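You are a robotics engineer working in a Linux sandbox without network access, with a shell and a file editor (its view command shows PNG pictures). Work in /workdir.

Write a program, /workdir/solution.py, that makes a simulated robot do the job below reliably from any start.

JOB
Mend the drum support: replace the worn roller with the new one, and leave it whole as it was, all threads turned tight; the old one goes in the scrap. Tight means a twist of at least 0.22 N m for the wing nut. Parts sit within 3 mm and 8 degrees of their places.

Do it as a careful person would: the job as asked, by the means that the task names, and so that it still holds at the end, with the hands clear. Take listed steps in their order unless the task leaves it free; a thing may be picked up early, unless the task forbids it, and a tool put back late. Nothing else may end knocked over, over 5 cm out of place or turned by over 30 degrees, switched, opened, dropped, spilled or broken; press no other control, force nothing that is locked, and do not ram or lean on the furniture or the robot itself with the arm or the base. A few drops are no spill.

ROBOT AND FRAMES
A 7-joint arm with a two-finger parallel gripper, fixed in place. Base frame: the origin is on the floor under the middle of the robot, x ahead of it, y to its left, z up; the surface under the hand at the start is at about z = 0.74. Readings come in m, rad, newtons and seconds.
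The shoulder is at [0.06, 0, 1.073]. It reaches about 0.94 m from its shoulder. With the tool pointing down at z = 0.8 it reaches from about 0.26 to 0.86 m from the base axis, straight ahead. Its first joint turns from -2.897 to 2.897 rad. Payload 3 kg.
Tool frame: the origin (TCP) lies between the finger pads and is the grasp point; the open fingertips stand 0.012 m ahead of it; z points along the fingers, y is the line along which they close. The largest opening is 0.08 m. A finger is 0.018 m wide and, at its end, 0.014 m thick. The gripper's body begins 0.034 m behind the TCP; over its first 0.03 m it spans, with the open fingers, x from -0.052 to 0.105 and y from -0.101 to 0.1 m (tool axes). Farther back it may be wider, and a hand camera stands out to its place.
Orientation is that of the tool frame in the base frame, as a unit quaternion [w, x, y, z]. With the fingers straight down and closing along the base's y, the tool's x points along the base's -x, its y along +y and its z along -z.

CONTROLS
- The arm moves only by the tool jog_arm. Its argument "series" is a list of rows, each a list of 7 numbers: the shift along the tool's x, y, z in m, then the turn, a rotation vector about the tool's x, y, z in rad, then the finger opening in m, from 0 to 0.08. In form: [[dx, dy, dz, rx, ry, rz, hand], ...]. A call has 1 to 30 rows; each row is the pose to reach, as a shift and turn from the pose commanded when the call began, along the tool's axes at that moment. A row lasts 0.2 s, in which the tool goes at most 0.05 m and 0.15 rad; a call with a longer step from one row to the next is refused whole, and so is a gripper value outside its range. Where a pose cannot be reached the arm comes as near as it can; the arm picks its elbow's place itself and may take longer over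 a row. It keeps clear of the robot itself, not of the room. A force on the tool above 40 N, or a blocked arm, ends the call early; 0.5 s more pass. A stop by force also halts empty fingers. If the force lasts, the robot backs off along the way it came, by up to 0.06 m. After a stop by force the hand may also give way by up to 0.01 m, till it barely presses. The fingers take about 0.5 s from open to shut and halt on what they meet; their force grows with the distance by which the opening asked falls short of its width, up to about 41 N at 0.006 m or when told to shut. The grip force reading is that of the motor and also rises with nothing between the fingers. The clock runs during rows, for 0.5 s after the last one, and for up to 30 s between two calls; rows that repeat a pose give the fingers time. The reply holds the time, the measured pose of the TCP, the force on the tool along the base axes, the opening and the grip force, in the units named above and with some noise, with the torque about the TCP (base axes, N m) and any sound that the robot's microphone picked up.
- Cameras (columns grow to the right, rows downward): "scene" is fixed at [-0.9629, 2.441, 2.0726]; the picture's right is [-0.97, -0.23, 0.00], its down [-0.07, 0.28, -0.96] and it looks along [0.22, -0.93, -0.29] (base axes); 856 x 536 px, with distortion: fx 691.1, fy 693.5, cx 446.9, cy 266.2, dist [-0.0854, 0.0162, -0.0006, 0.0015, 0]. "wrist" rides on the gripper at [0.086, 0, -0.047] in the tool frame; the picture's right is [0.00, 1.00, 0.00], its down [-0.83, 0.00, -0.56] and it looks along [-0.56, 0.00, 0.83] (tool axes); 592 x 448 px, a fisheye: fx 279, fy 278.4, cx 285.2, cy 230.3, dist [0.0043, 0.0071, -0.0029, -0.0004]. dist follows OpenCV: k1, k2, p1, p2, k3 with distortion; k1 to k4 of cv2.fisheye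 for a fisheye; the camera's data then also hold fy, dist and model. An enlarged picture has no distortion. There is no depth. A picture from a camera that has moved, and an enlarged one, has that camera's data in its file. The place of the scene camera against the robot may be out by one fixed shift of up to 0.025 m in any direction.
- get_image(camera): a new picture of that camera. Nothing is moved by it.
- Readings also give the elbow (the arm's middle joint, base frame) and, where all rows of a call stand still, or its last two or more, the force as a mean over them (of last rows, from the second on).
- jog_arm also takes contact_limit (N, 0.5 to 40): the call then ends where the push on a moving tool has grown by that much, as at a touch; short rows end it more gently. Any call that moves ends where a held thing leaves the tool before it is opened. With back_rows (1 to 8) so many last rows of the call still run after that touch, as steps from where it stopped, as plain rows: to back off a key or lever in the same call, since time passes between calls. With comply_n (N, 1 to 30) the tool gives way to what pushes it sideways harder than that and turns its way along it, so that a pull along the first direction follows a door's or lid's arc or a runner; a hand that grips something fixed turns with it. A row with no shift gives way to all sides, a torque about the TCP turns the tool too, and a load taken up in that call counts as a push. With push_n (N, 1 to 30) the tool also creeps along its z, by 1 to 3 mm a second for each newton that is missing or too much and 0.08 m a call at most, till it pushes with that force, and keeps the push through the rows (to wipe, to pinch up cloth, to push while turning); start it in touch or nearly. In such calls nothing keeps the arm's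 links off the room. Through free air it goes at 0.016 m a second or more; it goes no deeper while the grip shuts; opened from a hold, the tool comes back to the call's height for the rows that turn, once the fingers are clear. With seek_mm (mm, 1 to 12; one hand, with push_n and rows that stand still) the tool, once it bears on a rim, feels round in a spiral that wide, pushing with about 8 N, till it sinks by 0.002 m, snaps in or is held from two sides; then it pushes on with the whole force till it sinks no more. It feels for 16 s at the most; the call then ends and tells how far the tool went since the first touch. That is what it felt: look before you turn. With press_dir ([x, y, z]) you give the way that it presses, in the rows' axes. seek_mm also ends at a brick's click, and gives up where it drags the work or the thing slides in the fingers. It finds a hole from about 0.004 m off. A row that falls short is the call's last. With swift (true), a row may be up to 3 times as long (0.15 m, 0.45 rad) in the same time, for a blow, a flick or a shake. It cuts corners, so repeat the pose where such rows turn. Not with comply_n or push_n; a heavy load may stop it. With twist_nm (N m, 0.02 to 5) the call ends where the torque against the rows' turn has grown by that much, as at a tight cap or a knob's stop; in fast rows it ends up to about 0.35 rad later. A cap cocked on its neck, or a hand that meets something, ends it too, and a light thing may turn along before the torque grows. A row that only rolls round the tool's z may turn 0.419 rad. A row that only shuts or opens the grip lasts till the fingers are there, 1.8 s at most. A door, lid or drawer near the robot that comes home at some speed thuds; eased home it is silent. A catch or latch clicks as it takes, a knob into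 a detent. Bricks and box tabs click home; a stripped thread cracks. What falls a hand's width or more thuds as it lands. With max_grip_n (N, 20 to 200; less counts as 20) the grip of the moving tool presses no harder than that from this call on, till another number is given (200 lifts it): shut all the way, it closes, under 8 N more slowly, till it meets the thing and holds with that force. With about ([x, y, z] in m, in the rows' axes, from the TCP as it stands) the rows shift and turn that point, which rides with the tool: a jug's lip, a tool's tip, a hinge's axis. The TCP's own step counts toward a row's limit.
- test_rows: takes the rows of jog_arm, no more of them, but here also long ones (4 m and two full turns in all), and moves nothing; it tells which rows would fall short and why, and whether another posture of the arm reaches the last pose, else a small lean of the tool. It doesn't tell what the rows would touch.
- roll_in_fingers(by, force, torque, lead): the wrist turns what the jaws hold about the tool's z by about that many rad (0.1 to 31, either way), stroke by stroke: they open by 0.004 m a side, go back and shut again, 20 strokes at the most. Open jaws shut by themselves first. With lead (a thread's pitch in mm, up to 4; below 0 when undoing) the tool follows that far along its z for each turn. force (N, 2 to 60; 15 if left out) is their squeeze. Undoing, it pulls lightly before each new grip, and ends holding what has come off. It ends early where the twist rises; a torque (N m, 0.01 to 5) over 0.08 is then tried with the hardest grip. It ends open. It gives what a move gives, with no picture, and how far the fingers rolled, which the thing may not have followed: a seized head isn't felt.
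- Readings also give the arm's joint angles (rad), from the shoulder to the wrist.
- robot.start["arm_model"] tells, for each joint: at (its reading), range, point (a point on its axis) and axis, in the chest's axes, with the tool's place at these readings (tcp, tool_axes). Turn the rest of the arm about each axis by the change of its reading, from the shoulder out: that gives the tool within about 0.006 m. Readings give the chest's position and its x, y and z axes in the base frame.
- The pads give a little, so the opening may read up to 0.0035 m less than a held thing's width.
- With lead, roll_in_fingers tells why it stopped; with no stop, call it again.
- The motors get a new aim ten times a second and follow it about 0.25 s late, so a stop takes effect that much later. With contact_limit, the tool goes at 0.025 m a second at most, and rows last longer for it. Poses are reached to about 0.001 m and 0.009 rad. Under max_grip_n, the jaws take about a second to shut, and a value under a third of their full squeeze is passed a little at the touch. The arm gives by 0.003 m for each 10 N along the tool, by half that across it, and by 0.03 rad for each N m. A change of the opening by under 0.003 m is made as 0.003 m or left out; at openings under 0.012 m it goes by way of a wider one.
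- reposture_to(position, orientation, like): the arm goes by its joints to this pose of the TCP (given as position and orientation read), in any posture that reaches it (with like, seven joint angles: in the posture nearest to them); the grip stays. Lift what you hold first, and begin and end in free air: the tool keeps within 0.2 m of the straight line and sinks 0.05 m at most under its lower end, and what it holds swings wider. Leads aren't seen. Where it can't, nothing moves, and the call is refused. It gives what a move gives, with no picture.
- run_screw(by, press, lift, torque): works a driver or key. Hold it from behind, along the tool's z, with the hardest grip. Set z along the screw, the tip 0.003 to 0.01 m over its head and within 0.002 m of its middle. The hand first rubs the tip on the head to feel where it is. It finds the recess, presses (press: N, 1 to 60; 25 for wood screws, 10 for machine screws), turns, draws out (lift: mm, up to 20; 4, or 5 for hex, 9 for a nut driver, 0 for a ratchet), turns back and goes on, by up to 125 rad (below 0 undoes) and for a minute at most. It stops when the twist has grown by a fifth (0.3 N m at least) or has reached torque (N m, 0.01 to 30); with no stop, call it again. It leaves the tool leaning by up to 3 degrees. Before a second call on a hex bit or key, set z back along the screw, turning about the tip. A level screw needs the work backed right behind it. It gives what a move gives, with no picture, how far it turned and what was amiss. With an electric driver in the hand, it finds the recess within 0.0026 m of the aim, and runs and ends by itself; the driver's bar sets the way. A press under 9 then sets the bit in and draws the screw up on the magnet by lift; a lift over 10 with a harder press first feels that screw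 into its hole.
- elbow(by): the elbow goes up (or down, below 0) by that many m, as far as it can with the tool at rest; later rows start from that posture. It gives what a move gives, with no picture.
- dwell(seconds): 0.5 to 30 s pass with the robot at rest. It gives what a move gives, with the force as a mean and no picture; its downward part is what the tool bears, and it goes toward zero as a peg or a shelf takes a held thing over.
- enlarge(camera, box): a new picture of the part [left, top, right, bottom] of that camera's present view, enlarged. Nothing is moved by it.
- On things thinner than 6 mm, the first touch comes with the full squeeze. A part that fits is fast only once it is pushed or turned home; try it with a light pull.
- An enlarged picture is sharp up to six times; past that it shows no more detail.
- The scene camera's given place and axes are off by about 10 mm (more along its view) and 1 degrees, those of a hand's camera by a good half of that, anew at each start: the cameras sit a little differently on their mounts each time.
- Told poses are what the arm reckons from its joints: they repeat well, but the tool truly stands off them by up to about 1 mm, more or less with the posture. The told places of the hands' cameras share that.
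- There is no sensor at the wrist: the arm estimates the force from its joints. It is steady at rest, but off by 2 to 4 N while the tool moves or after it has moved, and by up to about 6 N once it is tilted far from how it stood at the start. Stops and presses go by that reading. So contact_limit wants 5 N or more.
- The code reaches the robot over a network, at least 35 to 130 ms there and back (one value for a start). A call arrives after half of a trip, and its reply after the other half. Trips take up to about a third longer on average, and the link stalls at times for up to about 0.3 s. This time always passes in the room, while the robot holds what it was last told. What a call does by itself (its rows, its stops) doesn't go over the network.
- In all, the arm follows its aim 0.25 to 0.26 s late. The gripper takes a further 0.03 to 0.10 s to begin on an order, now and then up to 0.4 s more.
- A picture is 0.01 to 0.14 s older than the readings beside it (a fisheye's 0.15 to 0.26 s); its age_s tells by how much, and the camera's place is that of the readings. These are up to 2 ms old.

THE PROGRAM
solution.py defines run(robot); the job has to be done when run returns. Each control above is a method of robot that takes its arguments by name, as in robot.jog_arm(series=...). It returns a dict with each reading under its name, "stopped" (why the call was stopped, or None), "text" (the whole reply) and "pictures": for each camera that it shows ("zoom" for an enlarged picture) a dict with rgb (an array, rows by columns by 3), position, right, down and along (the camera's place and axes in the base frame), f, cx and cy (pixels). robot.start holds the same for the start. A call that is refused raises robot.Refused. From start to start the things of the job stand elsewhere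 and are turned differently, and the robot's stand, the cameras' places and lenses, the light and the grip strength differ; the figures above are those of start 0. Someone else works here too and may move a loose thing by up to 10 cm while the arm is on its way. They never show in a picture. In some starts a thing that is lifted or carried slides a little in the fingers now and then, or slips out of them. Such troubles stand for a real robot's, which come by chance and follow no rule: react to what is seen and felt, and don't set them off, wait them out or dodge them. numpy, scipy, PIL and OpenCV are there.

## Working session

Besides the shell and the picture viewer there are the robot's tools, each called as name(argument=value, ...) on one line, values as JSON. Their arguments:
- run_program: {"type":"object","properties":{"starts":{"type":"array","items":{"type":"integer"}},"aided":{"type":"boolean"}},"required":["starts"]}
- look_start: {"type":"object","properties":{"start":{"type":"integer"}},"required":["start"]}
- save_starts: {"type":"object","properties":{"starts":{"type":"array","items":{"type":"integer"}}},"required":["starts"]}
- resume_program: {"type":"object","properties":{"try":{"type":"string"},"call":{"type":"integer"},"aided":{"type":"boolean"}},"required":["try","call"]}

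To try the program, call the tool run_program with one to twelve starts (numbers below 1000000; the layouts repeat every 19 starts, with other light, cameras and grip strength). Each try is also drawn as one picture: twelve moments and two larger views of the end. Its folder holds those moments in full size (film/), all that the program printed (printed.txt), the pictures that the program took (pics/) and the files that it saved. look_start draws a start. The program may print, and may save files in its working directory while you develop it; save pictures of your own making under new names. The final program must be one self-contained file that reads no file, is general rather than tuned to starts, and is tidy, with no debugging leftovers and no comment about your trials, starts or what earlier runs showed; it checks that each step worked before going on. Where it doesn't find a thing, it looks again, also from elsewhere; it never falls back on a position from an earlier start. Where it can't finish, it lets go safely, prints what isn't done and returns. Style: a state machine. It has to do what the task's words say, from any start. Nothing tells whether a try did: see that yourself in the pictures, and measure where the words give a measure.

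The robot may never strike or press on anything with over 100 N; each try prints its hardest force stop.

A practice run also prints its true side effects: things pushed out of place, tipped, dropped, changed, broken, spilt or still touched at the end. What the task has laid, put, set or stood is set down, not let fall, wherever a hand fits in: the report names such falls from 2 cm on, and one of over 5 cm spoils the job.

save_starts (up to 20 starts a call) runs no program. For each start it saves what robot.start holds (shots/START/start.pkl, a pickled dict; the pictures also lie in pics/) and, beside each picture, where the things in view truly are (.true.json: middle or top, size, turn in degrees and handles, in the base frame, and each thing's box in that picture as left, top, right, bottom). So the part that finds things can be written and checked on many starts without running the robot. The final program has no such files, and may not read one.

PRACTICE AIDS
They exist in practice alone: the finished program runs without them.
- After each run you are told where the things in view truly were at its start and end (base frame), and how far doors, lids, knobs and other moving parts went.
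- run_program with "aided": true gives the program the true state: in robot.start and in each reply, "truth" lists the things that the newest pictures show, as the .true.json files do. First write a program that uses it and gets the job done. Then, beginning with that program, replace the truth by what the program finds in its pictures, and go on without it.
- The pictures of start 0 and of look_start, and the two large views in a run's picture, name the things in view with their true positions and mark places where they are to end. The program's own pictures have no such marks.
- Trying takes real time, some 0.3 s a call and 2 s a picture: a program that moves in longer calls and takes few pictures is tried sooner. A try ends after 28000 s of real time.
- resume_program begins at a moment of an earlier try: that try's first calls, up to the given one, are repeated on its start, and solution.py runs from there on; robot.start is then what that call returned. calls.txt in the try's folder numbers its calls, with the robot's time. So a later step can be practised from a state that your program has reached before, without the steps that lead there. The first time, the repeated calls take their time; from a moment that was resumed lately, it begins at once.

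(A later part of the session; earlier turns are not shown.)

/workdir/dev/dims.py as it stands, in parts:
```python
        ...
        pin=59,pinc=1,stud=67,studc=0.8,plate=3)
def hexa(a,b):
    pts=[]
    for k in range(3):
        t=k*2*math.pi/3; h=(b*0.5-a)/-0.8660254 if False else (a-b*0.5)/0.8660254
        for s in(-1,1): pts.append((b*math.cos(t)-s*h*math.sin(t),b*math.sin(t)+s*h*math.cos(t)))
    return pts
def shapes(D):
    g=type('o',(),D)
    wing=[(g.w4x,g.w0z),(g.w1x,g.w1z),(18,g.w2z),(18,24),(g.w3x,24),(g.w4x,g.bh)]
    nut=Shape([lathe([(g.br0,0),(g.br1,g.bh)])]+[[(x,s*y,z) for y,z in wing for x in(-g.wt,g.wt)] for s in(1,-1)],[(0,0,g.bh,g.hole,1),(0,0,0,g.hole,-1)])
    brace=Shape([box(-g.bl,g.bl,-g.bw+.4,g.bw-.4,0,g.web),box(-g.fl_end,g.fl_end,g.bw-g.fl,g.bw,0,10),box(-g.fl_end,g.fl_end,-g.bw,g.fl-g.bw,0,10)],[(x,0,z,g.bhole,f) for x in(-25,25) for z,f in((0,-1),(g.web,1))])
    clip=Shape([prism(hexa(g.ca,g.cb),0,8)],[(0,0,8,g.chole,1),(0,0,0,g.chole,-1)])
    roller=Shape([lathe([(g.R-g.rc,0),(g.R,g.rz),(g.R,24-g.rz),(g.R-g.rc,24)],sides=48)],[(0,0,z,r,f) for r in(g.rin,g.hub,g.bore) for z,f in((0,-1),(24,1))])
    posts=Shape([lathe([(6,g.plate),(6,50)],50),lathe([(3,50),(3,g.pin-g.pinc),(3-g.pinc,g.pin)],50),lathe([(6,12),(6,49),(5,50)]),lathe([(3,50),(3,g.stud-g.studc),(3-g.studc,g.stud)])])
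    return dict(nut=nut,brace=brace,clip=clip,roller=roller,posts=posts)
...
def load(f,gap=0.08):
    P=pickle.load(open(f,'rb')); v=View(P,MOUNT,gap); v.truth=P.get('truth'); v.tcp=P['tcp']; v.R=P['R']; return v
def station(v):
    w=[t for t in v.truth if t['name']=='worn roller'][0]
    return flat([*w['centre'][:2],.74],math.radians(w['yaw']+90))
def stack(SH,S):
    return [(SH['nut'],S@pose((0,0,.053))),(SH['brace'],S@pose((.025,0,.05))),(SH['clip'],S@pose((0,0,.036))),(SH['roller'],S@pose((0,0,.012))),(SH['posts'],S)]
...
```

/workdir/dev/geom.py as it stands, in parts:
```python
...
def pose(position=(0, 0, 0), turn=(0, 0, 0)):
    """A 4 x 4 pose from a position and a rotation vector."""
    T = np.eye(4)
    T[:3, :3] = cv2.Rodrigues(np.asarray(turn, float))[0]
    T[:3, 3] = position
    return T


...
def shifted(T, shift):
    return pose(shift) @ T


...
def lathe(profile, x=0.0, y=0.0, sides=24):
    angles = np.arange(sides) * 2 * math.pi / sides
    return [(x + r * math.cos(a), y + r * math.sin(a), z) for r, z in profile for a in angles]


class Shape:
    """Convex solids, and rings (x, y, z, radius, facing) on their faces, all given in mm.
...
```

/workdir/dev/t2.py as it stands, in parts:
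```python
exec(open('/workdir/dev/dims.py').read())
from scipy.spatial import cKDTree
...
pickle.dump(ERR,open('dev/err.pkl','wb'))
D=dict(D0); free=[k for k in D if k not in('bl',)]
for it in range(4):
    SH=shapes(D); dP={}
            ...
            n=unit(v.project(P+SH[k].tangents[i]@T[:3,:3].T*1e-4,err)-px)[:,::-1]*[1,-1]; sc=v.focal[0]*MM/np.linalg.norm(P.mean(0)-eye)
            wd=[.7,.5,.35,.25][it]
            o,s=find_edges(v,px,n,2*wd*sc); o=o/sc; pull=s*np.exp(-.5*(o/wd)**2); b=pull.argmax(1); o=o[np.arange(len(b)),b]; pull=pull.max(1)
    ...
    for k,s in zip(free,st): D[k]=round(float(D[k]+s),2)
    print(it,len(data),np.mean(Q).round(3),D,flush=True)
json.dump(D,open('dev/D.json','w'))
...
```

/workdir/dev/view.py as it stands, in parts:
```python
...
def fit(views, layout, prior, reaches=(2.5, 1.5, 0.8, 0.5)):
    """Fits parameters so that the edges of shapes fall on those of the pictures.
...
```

View /workdir/pics/m.png

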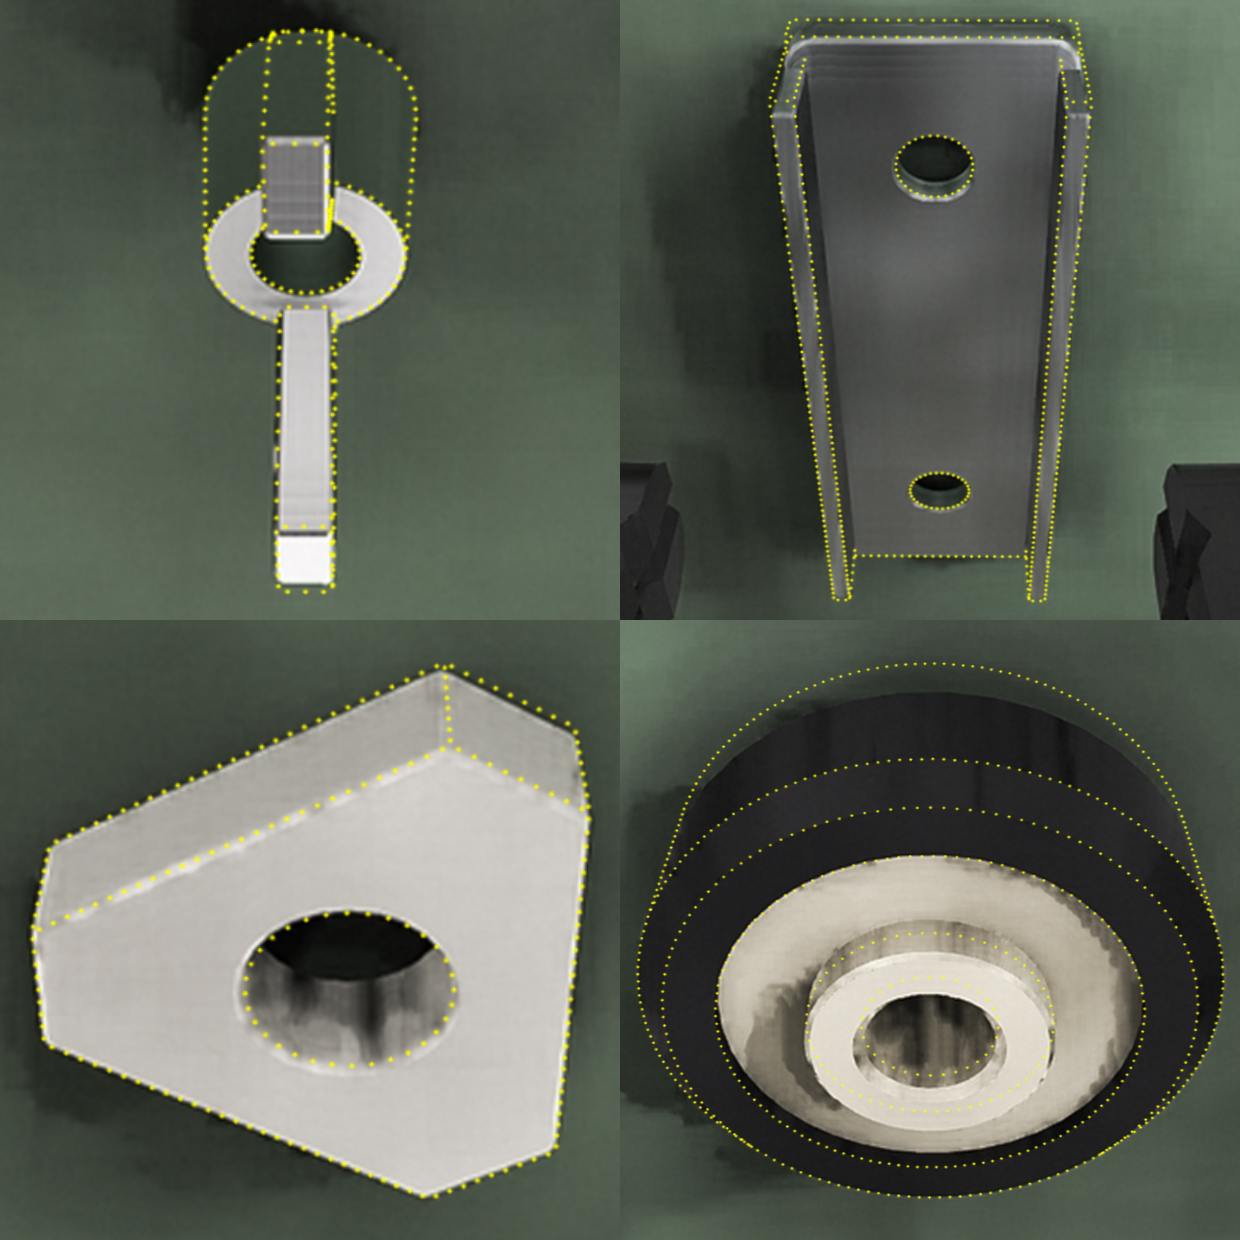

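```bash
cd /workdir; python3 - <<'EOF'
s=open('dev/dims.py').read()
import re
a=s.index('D0=dict'); b=s.index('def hexa')
s=s[:a]+"""D0=dict(br0=7,br1=6.1,bh=13,hole=3.3,wt=1.65,w0z=5,w1x=15.4,w1z=11.1,w2z=15.5,w3x=11.9,w4x=4.5,w4z=13.2,wtop=24,wtip=18,
        web=3,fl=2,bl=39,bw=13,bhole=3.65,fl_end=37,fh=10,
        ca=13.25,cb=18.6,chole=6.5,ch=8, R=29,rc=3,rz=3,rin=21,hub=12,bore=7,ti=2,hh=24,
        pin=58.4,pinc=1.2,stud=67,studc=0.9,plate=3.6)
"""+s[b:]
s=s.replace("(18,g.w2z),(18,24),(g.w3x,24),(g.w4x,g.bh)","(g.wtip,g.w2z),(g.wtip,g.wtop),(g.w3x,g.wtop),(g.w4x,g.w4z)")
s=s.replace("g.bw,0,10)","g.bw,0,g.fh)").replace("g.fl-g.bw,0,10)","g.fl-g.bw,0,g.fh)").replace("g.cb),0,8)],[(0,0,8,","g.cb),0,g.ch)],[(0,0,g.ch,")
a=s.index('    roller=Shape'); b=s.index('    posts=')
s=s[:a]+"    roller=Shape([lathe([(g.R-g.rc,g.ti),(g.R,g.ti+g.rz),(g.R,24-g.ti-g.rz),(g.R-g.rc,24-g.ti)],sides=48)],[(0,0,z,r,f) for r,zz in((g.rin,24-g.ti),(g.hub,g.hh),(g.bore,g.hh)) for z,f in((24-zz,-1),(zz,1))])\n"+s[b:]
open('dev/dims.py','w').write(s)
t=open('dev/t2.py').read()
t=t.replace("not in('bl',)","not in('bl','hh')").replace("wd=[.7,.5,.35,.25][it]","wd=[.7,.5,.4,.3,.25,.25][it]").replace("for it in range(4)","for it in range(6)").replace("    print(it,len(data)","    if it>3: print(it,len(data)")
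open('dev/t2.py','w').write(t)
EOF
python3 dev/t2.py
cat > dev/t3.py <<'EOF'
exec(open('/workdir/dev/dims.py').read())
SH=shapes(json.load(open('dev/D.json'))); np.set_printoptions(suppress=True,linewidth=200)
for run in sorted(glob.glob('runs/011_*')):
    V=[load(f) for f in sorted(glob.glob(run+'/*_cal?.pkl'))]; S0=station(V[0])
    lay=lambda x,view:(pose(x[:3],x[3:6]),stack(SH,shifted(S0,x[6:9])@pose(turn=(0,0,x[9]))),[])
    x,q=fit(V,lay,[.005]*3+[.01]*3+[.001]*3+[.01],(10,8,6,4,2.5,1.5,.8,.5)); err=pose(x[:3],x[3:6]); S=shifted(S0,x[6:9])@pose(turn=(0,0,x[9]))
    print(run[5:],(x[:3]*1000).round(1),np.degrees(x[3:6]).round(2),(x[6:9]*1000).round(2),np.degrees(x[9]).round(2),q.round(2))
    o=[]
    for v in V:
        y,q=fit([v],lambda y,view:(err,stack(SH,S@pose((y[0],y[1],0),(0,0,y[2]))),[]),[.002,.002,.01],(2.5,1.5,.8,.5)); o.append(f'{y[0]*1000:.1f},{y[1]*1000:.1f},{np.degrees(y[2]):.1f}|{q.mean():.2f}')
    print('     ','  '.join(o))
EOF
python3 dev/t3.py
```

```text
4 119 0.827 {'br0': 7.07, 'br1': 6.07, 'bh': 12.67, 'hole': 3.32, 'wt': 1.69, 'w0z': 5.84, 'w1x': 15.16, 'w1z': 11.47, 'w2z': 14.43, 'w3x': 11.83, 'w4x': 4.51, 'w4z': 12.65, 'wtop': 22.91, 'wtip': 17.83, 'web': 2.31, 'fl': 1.98, 'bl': 39, 'bw': 13.03, 'bhole': 3.62, 'fl_end': 35.9, 'fh': 9.39, 'ca': 13.29, 'cb': 18.46, 'chole': 6.29, 'ch': 7.67, 'R': 29.14, 'rc': 3.0, 'rz': 3.09, 'rin': 21.05, 'hub': 12.13, 'bore': 6.31, 'ti': 2.71, 'hh': 24, 'pin': 57.77, 'pinc': 1.19, 'stud': 65.72, 'studc': 0.97, 'plate': 3.42}
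5 119 0.825 {'br0': 7.07, 'br1': 6.07, 'bh': 12.67, 'hole': 3.32, 'wt': 1.7, 'w0z': 5.86, 'w1x': 15.04, 'w1z': 11.44, 'w2z': 14.39, 'w3x': 11.83, 'w4x': 4.51, 'w4z': 12.66, 'wtop': 22.89, 'wtip': 17.81, 'web': 2.31, 'fl': 1.98, 'bl': 39, 'bw': 13.03, 'bhole': 3.62, 'fl_end': 35.9, 'fh': 9.39, 'ca': 13.3, 'cb': 18.47, 'chole': 6.29, 'ch': 7.61, 'R': 29.16, 'rc': 3.01, 'rz': 3.1, 'rin': 21.07, 'hub': 12.14, 'bore': 6.32, 'ti': 2.7, 'hh': 24, 'pin': 57.76, 'pinc': 1.19, 'stud': 65.71, 'studc': 0.97, 'plate': 3.41}
011_start13 [4.3 1.5 8.1] [ 0.21 -0.19 -0.01] [-0.11  1.14  0.69] -0.2 [0.66 0.72 0.53 0.47 0.58]
      -1.3,-0.1,0.1|0.65  -0.1,0.1,-0.1|0.72  0.2,1.4,0.5|0.67  -0.2,-0.0,0.1|0.79  -0.0,0.2,0.4|0.63  0.1,-0.3,-0.2|0.82
011_start2 [-6.5  0.8  1.2] [-0.14  0.38  0.16] [ 1.01  0.07 -0.17] 0.04 [0.61 0.74 0.57 0.47 0.61]
      0.6,-0.9,0.0|0.82  -0.0,-0.1,0.0|0.75  0.1,0.1,0.1|0.78  -1.4,0.0,0.3|0.57  -0.0,-0.1,-0.0|0.72  0.0,0.2,-0.2|0.76
011_start3 [1.6 5.  0.8] [ 0.36 -0.44 -0.23] [-0.01 -0.29 -0.2 ] 0.49 [0.6  0.65 0.47 0.47 0.54]
      1.2,-0.1,0.1|0.78  -0.0,-0.0,-0.1|0.67  0.1,0.2,0.3|0.66  -0.2,-0.0,-0.1|0.59  0.0,0.1,0.3|0.64  1.0,-0.9,0.2|0.63
011_start4 [-7.1 -2.   2.6] [ 0.13 -0.04  0.43] [ 0.72 -0.32  0.53] -0.17 [0.62 0.66 0.54 0.52 0.63]
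      1.6,-0.6,0.0|0.81  -0.1,-0.0,0.1|0.78  0.1,-0.0,-0.0|0.78  0.2,0.1,-0.1|0.77  0.1,0.0,0.0|0.74  -0.5,-0.8,-0.5|0.73
011_start5 [ 3.2 -2.6 -2.1] [ 0.09  0.09 -0.37] [-0.19  0.14 -0.08] 0.09 [0.69 0.71 0.67 0.5  0.65]
      2.0,-2.0,0.1|0.77  0.3,0.0,-0.0|0.76  -0.2,0.1,0.5|0.72  -0.4,-0.1,0.2|0.71  0.2,-0.0,-0.1|0.72  -0.1,0.2,-0.2|0.82
011_start7 [-4.5  1.8  1. ] [0.55 0.64 0.8 ] [1.   1.07 0.15] -0.13 [0.59 0.71 0.47 0.4  0.51]
      1.4,-0.4,0.3|0.74  -0.0,-0.1,0.1|0.70  -0.1,0.1,0.3|0.75  -1.6,-0.1,0.1|0.51  0.1,0.1,-0.2|0.72  0.0,-1.5,-0.4|0.74
011_start8 [ 3.9 -5.5  1.7] [ 0.17 -0.14 -0.01] [ 0.61 -0.97 -1.61] 0.03 [0.69 0.79 0.7  0.67 0.69]
      0.1,-0.1,0.1|0.79  -0.0,0.0,-0.1|0.79  -0.1,0.2,-0.1|0.79  -0.1,-0.2,0.1|0.75  -0.4,0.7,0.0|0.72  0.1,0.1,-0.1|0.80
011_start9 [ 2.5 14.  -2.1] [ 1.96  0.95 -0.29] [-0.42 -0.31 -0.36] 0.4 [0.38 0.4  0.35 0.26 0.24]
      -0.3,-0.0,0.2|0.47  0.4,-2.1,-0.5|0.15  -0.1,0.0,0.4|0.36  -0.9,-0.5,0.2|0.49  -1.1,0.3,-0.6|0.15  0.2,0.3,-0.3|0.36
```

```bash
cd /workdir; ls; ls dev runs; cat dev/geom.py
```

```text
dev
pics
runs
shots
solution.py
start0
dev:
D.json
aided.py
base.py
dims.py
err.pkl
geom.py
mont.py
t1.py
t2.py
t3.py
view.py

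runs:
002_start0
003_start0
004_start0
005_start0
006_start0
007_start0
008_start0
009_start1
009_start3
009_start6
010_start3
011_start13
011_start2
011_start3
011_start4
011_start5
011_start7
011_start8
011_start9
import math

import cv2
import numpy as np
from scipy.spatial import ConvexHull
from scipy.spatial.transform import Rotation

MM = 0.001
UP = np.array([0.0, 0.0, 1.0])


# ---------------------------------------------------------------- poses

def pose(position=(0, 0, 0), turn=(0, 0, 0)):
    """A 4 x 4 pose from a position and a rotation vector."""
    T = np.eye(4)
    T[:3, :3] = cv2.Rodrigues(np.asarray(turn, float))[0]
    T[:3, 3] = position
    return T


def flat(position, yaw):
    return pose(position, (0, 0, yaw))


def inv(T):
    return np.linalg.inv(T)


def apply(T, points):
    return np.asarray(points) @ T[:3, :3].T + T[:3, 3]


def shifted(T, shift):
    return pose(shift) @ T


def rotvec(T):
    return Rotation.from_matrix(T[:3, :3]).as_rotvec()


def yaw_of(T):
    return math.atan2(T[1, 0], T[0, 0])


def wrap(angle, period=2 * math.pi):
    return (angle + period / 2) % period - period / 2


def unit(v):
    return v / np.maximum(np.linalg.norm(v, axis=-1, keepdims=True), 1e-12)


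# ---------------------------------------------------------------- shapes

def box(x0, x1, y0, y1, z0, z1):
    return [(x, y, z) for x in (x0, x1) for y in (y0, y1) for z in (z0, z1)]


def prism(outline, z0, z1):
    return [(x, y, z) for x, y in outline for z in (z0, z1)]


def lathe(profile, x=0.0, y=0.0, sides=24):
    angles = np.arange(sides) * 2 * math.pi / sides
    return [(x + r * math.cos(a), y + r * math.sin(a), z) for r, z in profile for a in angles]


class Shape:
    """Convex solids, and rings (x, y, z, radius, facing) on their faces, all given in mm.

    Kept are the solids' planes and points along all edges, with the faces that meet there.
    """

    def __init__(self, solids, rings=(), spacing=1.0):
        self.corners = np.vstack(solids) * MM
        self.planes = []
        edges = []
        for points in solids:
            hull = ConvexHull(np.array(points) * MM)
            self.planes.append(np.unique(hull.equations.round(7), axis=0))
            normals = hull.equations[:, :3]
            for i, neighbours in enumerate(hull.neighbors):
                for k, j in enumerate(neighbours):
                    if j > i and normals[i] @ normals[j] < 0.9999:
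                        a, b = hull.points[np.delete(hull.simplices[i], k)]
                        edges.append((a, b, normals[i], normals[j], normals[i] @ normals[j] > 0.95))
        for x, y, z, radius, facing in rings:
            loop = np.array(lathe([(radius, z)], x, y, 32)) * MM
            edges += [(a, b, facing * UP, facing * UP, False) for a, b in zip(loop, np.roll(loop, 1, 0))]
        rows = []
        for a, b, face1, face2, smooth in edges:
            length = np.linalg.norm(b - a)
            n = max(1, round(length / (spacing * MM) + 0.01))
            rows += [(*(a + (b - a) * (k + 0.5) / n), *(b - a) / length, *face1, *face2, smooth) for k in range(n)]
        rows = np.array(rows)
        self.points, self.tangents, self.face1, self.face2 = np.split(rows[:, :12], 4, axis=1)
        self.smooth = rows[:, 12] > 0

    def hides(self, points, eye):
        """Which of the points lie behind this shape, seen from the eye (all in its own frame)."""
        hidden = np.zeros(len(points), bool)
        for planes in self.planes:
            start = points @ planes[:, :3].T + planes[:, 3] + 0.15 * MM
            slope = (eye - points) @ planes[:, :3].T
            crossing = -start / np.where(abs(slope) < 1e-12, 1e-12, slope)
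            enter = np.where(slope < 0, crossing, 0).max(1)
            leave = np.where(slope >= 0, crossing, 1).min(1)
            hidden |= enter < leave
        return hidden

    def outline(self, eye):
        """Indices of the edge points that show from the eye."""
        sight = eye - self.points
        front1, front2 = (self.face1 * sight).sum(1) > 0, (self.face2 * sight).sum(1) > 0
        shown = np.flatnonzero(np.where(self.smooth, front1 != front2, front1 | front2))
        return shown[~self.hides(self.points[shown], eye)]

    def distance(self, points):
        """About how far the points lie outside the shape; below zero inside."""
        return np.min([(points @ p[:, :3].T + p[:, 3]).max(1) for p in self.planes], axis=0)
```

```bash
cd /workdir; cat dev/view.py; cat dev/dims.py; cat dev/D.json
```

```text
# ---------------------------------------------------------------- pictures

class View:
    """A picture of the hand camera, with the camera's told pose and the hand that took it."""

    def __init__(self, picture, mount, gap):
        self.rgb = picture["rgb"]
        self.told = np.eye(4)
        self.told[:3] = np.column_stack([picture[k] for k in ("right", "down", "along", "position")])
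        self.tool = self.told @ inv(mount)
        self.gap = gap
        self.focal = np.array([picture["f"], picture.get("fy", picture["f"])])
        self.centre = np.array([picture["cx"], picture["cy"]])
        self.dist = picture["dist"] if picture.get("model") == "fisheye" else None
        self.smooth = cv2.GaussianBlur(np.sqrt(self.rgb.astype(np.float32) + 8), (0, 0), 0.9)
        steps = np.linalg.norm(np.diff(self.smooth[::4], axis=1), axis=2)
        self.grain = max(0.012, float(np.percentile(steps[steps > 0], 40)))

    def project(self, points, error):
        """Pixels of points in the base frame; error is the camera's true pose in its told one."""
        p = apply(inv(self.told @ error), np.atleast_2d(points))
        if self.dist is None:
            return p[:, :2] / np.maximum(p[:, 2:], 1e-4) * self.focal + self.centre
        radius = np.hypot(p[:, 0], p[:, 1]) + 1e-12
        angle = np.arctan2(radius, p[:, 2])
        bent = angle * (1 + sum(k * angle ** (2 * i + 2) for i, k in enumerate(self.dist)))
        return p[:, :2] * (bent / radius)[:, None] * self.focal + self.centre

    def inside(self, pixels, margin=2):
        height, width = self.rgb.shape[:2]
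        return ((pixels >= margin) & (pixels < np.array([width, height]) - 1 - margin)).all(-1)


def sample(image, pixels):
    pixels = np.float32(pixels)
    return cv2.remap(image, pixels[..., 0], pixels[..., 1], cv2.INTER_LINEAR, borderMode=cv2.BORDER_REPLICATE)


def visible(shape, T, eye, others):
    """Indices of the edge points of a shape at T that none of the other (shape, pose) pairs hides."""
    shown = shape.outline(apply(inv(T), eye))
    for other, where in others:
        if other is not shape or not np.allclose(where, T):
            back = inv(where)
            shown = shown[~other.hides(apply(back @ T, shape.points[shown]), apply(back, eye))]
    return shown


def find_edges(view, pixels, normals, reach):
    """Offsets (px) and strengths of the picture's edges across each model edge, the best three."""
    steps = np.arange(-math.ceil(reach) - 2, math.ceil(reach) + 2.5, 0.5)
    lines = pixels[:, None] + normals[:, None] * steps[None, :, None]
    side = normals[:, None, ::-1] * [1.5, -1.5]
    profile = sum(sample(view.smooth, lines + k * side) for k in (-1, 0, 1)) / 3
    across = np.linalg.norm(profile[:, 2:] - profile[:, :-2], axis=2)
    along = np.linalg.norm(sample(view.smooth, lines + side) - sample(view.smooth, lines - side), axis=2)[:, 1:-1] / 3
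    left, middle, right = across[:, :-2], across[:, 1:-1], across[:, 2:]
    peak = (middle > left) & (middle >= right) & (middle > 2.2 * along[:, 1:-1]) & (middle > 2.5 * view.grain)
    offsets = steps[2:-2] + 0.25 * (left - right) / np.minimum(left - 2 * middle + right, -1e-6) * peak
    strength = np.where(peak, middle / (middle + 6 * view.grain), 0)
    best = np.argsort(-strength * np.exp(-0.5 * (offsets / reach) ** 2), axis=1)[:, :3]
    return np.take_along_axis(offsets, best, 1), np.take_along_axis(strength, best, 1)


def fit(views, layout, prior, reaches=(2.5, 1.5, 0.8, 0.5)):
    """Fits parameters so that the edges of shapes fall on those of the pictures.

    layout(x, view) gives the camera's error, the (shape, pose) pairs to fit and the pairs that only
    hide them. prior is the spread expected of each parameter and reaches (mm) the search widths of
    the rounds. Returns the parameters and, for each fitted pair, the share of its edges found.
    """
    x = np.zeros(len(prior))
    prior = np.asarray(prior, float)
    for reach in reaches:
        matches = []
        for view in views:
            error, targets, blockers = layout(x, view)
            eye = (view.told @ error)[:3, 3]
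            for slot, (shape, T) in enumerate(targets):
                shown = visible(shape, T, eye, targets + blockers)
                points = apply(T, shape.points[shown])
                pixels = view.project(points, error)
                ahead = view.project(points + shape.tangents[shown] @ T[:3, :3].T * 0.1 * MM, error) - pixels
                scale = view.focal[0] * MM / np.linalg.norm(apply(T, shape.corners.mean(0)) - eye)
                keep = view.inside(pixels, 4) & (np.linalg.norm(ahead, axis=1) > 0.03 * scale)
                if keep.sum() > 5:
                    normals = unit(ahead[keep])[:, ::-1] * [1, -1]
                    offsets, strength = find_edges(view, pixels[keep], normals, max(2.0, reach * scale))
                    found = (pixels[keep] * normals).sum(1)[:, None] + offsets
                    matches.append((view, slot, shape.points[shown[keep]], normals, found, strength, scale))
        if not matches:
            return x, np.zeros(len(targets))

        def across(x):
            placed = {id(view): layout(x, view) for view in views}
            return np.concatenate([
                (view.project(apply(placed[id(view)][1][slot][1], points), placed[id(view)][0]) * normals).sum(1)
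                for view, slot, points, normals, *_ in matches])

        found, strength = (np.vstack([m[k] for m in matches]) for k in (4, 5))
        scale, slots = (np.concatenate([np.full(len(m[2]), m[k]) for m in matches]) for k in (6, 1))
        start, at = x.copy(), across(x)
        slope = np.column_stack([(across(x + 1e-3 * step) - at) * 1e3 for step in np.diag(prior)]) / scale[:, None]
        for width in np.linspace(0.7, 0.35, 6) * reach:
            miss = (found - at[:, None]) / scale[:, None] - (slope @ ((x - start) / prior))[:, None]
            pull = strength * np.exp(-0.5 * (miss / np.maximum(width, 0.6 / scale[:, None])) ** 2)
            pull = pull / np.maximum(pull.sum(1, keepdims=True), 1)
            weight, stiffness = pull.sum(1), 4 * width ** 2
            normal = slope.T @ (slope * weight[:, None]) + stiffness * np.eye(len(x))
            x = x + prior * np.linalg.solve(normal, slope.T @ (pull * miss).sum(1) - stiffness * x / prior)
    hit = ((abs(miss) < np.maximum(0.35, 1.0 / scale[:, None])) & (strength > 0)).any(1)
    return x, np.array([hit[slots == k].mean() if (slots == k).any() else 0.0 for k in range(len(targets))])
exec(open('/workdir/dev/geom.py').read()); exec(open('/workdir/dev/view.py').read())
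import pickle,glob,json
D0=dict(br0=7,br1=6.1,bh=13,hole=3.3,wt=1.65,w0z=5,w1x=15.4,w1z=11.1,w2z=15.5,w3x=11.9,w4x=4.5,w4z=13.2,wtop=24,wtip=18,
        web=3,fl=2,bl=39,bw=13,bhole=3.65,fl_end=37,fh=10,
        ca=13.25,cb=18.6,chole=6.5,ch=8, R=29,rc=3,rz=3,rin=21,hub=12,bore=7,ti=2,hh=24,
        pin=58.4,pinc=1.2,stud=67,studc=0.9,plate=3.6)
def hexa(a,b):
    pts=[]
    for k in range(3):
        t=k*2*math.pi/3; h=(b*0.5-a)/-0.8660254 if False else (a-b*0.5)/0.8660254
        for s in(-1,1): pts.append((b*math.cos(t)-s*h*math.sin(t),b*math.sin(t)+s*h*math.cos(t)))
    return pts
def shapes(D):
    g=type('o',(),D)
    wing=[(g.w4x,g.w0z),(g.w1x,g.w1z),(g.wtip,g.w2z),(g.wtip,g.wtop),(g.w3x,g.wtop),(g.w4x,g.w4z)]
    nut=Shape([lathe([(g.br0,0),(g.br1,g.bh)])]+[[(x,s*y,z) for y,z in wing for x in(-g.wt,g.wt)] for s in(1,-1)],[(0,0,g.bh,g.hole,1),(0,0,0,g.hole,-1)])
    brace=Shape([box(-g.bl,g.bl,-g.bw+.4,g.bw-.4,0,g.web),box(-g.fl_end,g.fl_end,g.bw-g.fl,g.bw,0,g.fh),box(-g.fl_end,g.fl_end,-g.bw,g.fl-g.bw,0,g.fh)],[(x,0,z,g.bhole,f) for x in(-25,25) for z,f in((0,-1),(g.web,1))])
    clip=Shape([prism(hexa(g.ca,g.cb),0,g.ch)],[(0,0,g.ch,g.chole,1),(0,0,0,g.chole,-1)])
    roller=Shape([lathe([(g.R-g.rc,g.ti),(g.R,g.ti+g.rz),(g.R,24-g.ti-g.rz),(g.R-g.rc,24-g.ti)],sides=48)],[(0,0,z,r,f) for r,zz in((g.rin,24-g.ti),(g.hub,g.hh),(g.bore,g.hh)) for z,f in((24-zz,-1),(zz,1))])
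    posts=Shape([lathe([(6,g.plate),(6,50)],50),lathe([(3,50),(3,g.pin-g.pinc),(3-g.pinc,g.pin)],50),lathe([(6,12),(6,49),(5,50)]),lathe([(3,50),(3,g.stud-g.studc),(3-g.studc,g.stud)])])
    return dict(nut=nut,brace=brace,clip=clip,roller=roller,posts=posts)
a=math.atan2(.5639,.8258)
MOUNT=np.array([[0,-math.cos(a),-math.sin(a),.0865],[1,0,0,0],[0,-math.sin(a),math.cos(a),-.047],[0,0,0,1]])
def load(f,gap=0.08):
    P=pickle.load(open(f,'rb')); v=View(P,MOUNT,gap); v.truth=P.get('truth'); v.tcp=P['tcp']; v.R=P['R']; return v
def station(v):
    w=[t for t in v.truth if t['name']=='worn roller'][0]
    return flat([*w['centre'][:2],.74],math.radians(w['yaw']+90))
def stack(SH,S):
    return [(SH['nut'],S@pose((0,0,.053))),(SH['brace'],S@pose((.025,0,.05))),(SH['clip'],S@pose((0,0,.036))),(SH['roller'],S@pose((0,0,.012))),(SH['posts'],S)]
def draw(v,err,targets,blockers=(),zoom=1):
    im=cv2.resize(v.rgb[...,::-1],None,fx=zoom,fy=zoom,interpolation=cv2.INTER_CUBIC); eye=(v.told@err)[:3,3]
    for sh,T in targets:
        i=visible(sh,T,eye,list(targets)+list(blockers))
        for p in v.project(apply(T,sh.points[i]),err):
            if abs(p).max()<5000: cv2.circle(im,(int(((p[0]+.5)*zoom-.5)*16),int(((p[1]+.5)*zoom-.5)*16)),14,(0,255,255),-1,cv2.LINE_AA,4)
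    return im
{"br0": 7.07, "br1": 6.07, "bh": 12.67, "hole": 3.32, "wt": 1.7, "w0z": 5.86, "w1x": 15.04, "w1z": 11.44, "w2z": 14.39, "w3x": 11.83, "w4x": 4.51, "w4z": 12.66, "wtop": 22.89, "wtip": 17.81, "web": 2.31, "fl": 1.98, "bl": 39, "bw": 13.03, "bhole": 3.62, "fl_end": 35.9, "fh": 9.39, "ca": 13.3, "cb": 18.47, "chole": 6.29, "ch": 7.61, "R": 29.16, "rc": 3.01, "rz": 3.1, "rin": 21.07, "hub": 12.14, "bore": 6.32, "ti": 2.7, "hh": 24, "pin": 57.76, "pinc": 1.19, "stud": 65.71, "studc": 0.97, "plate": 3.41}
```

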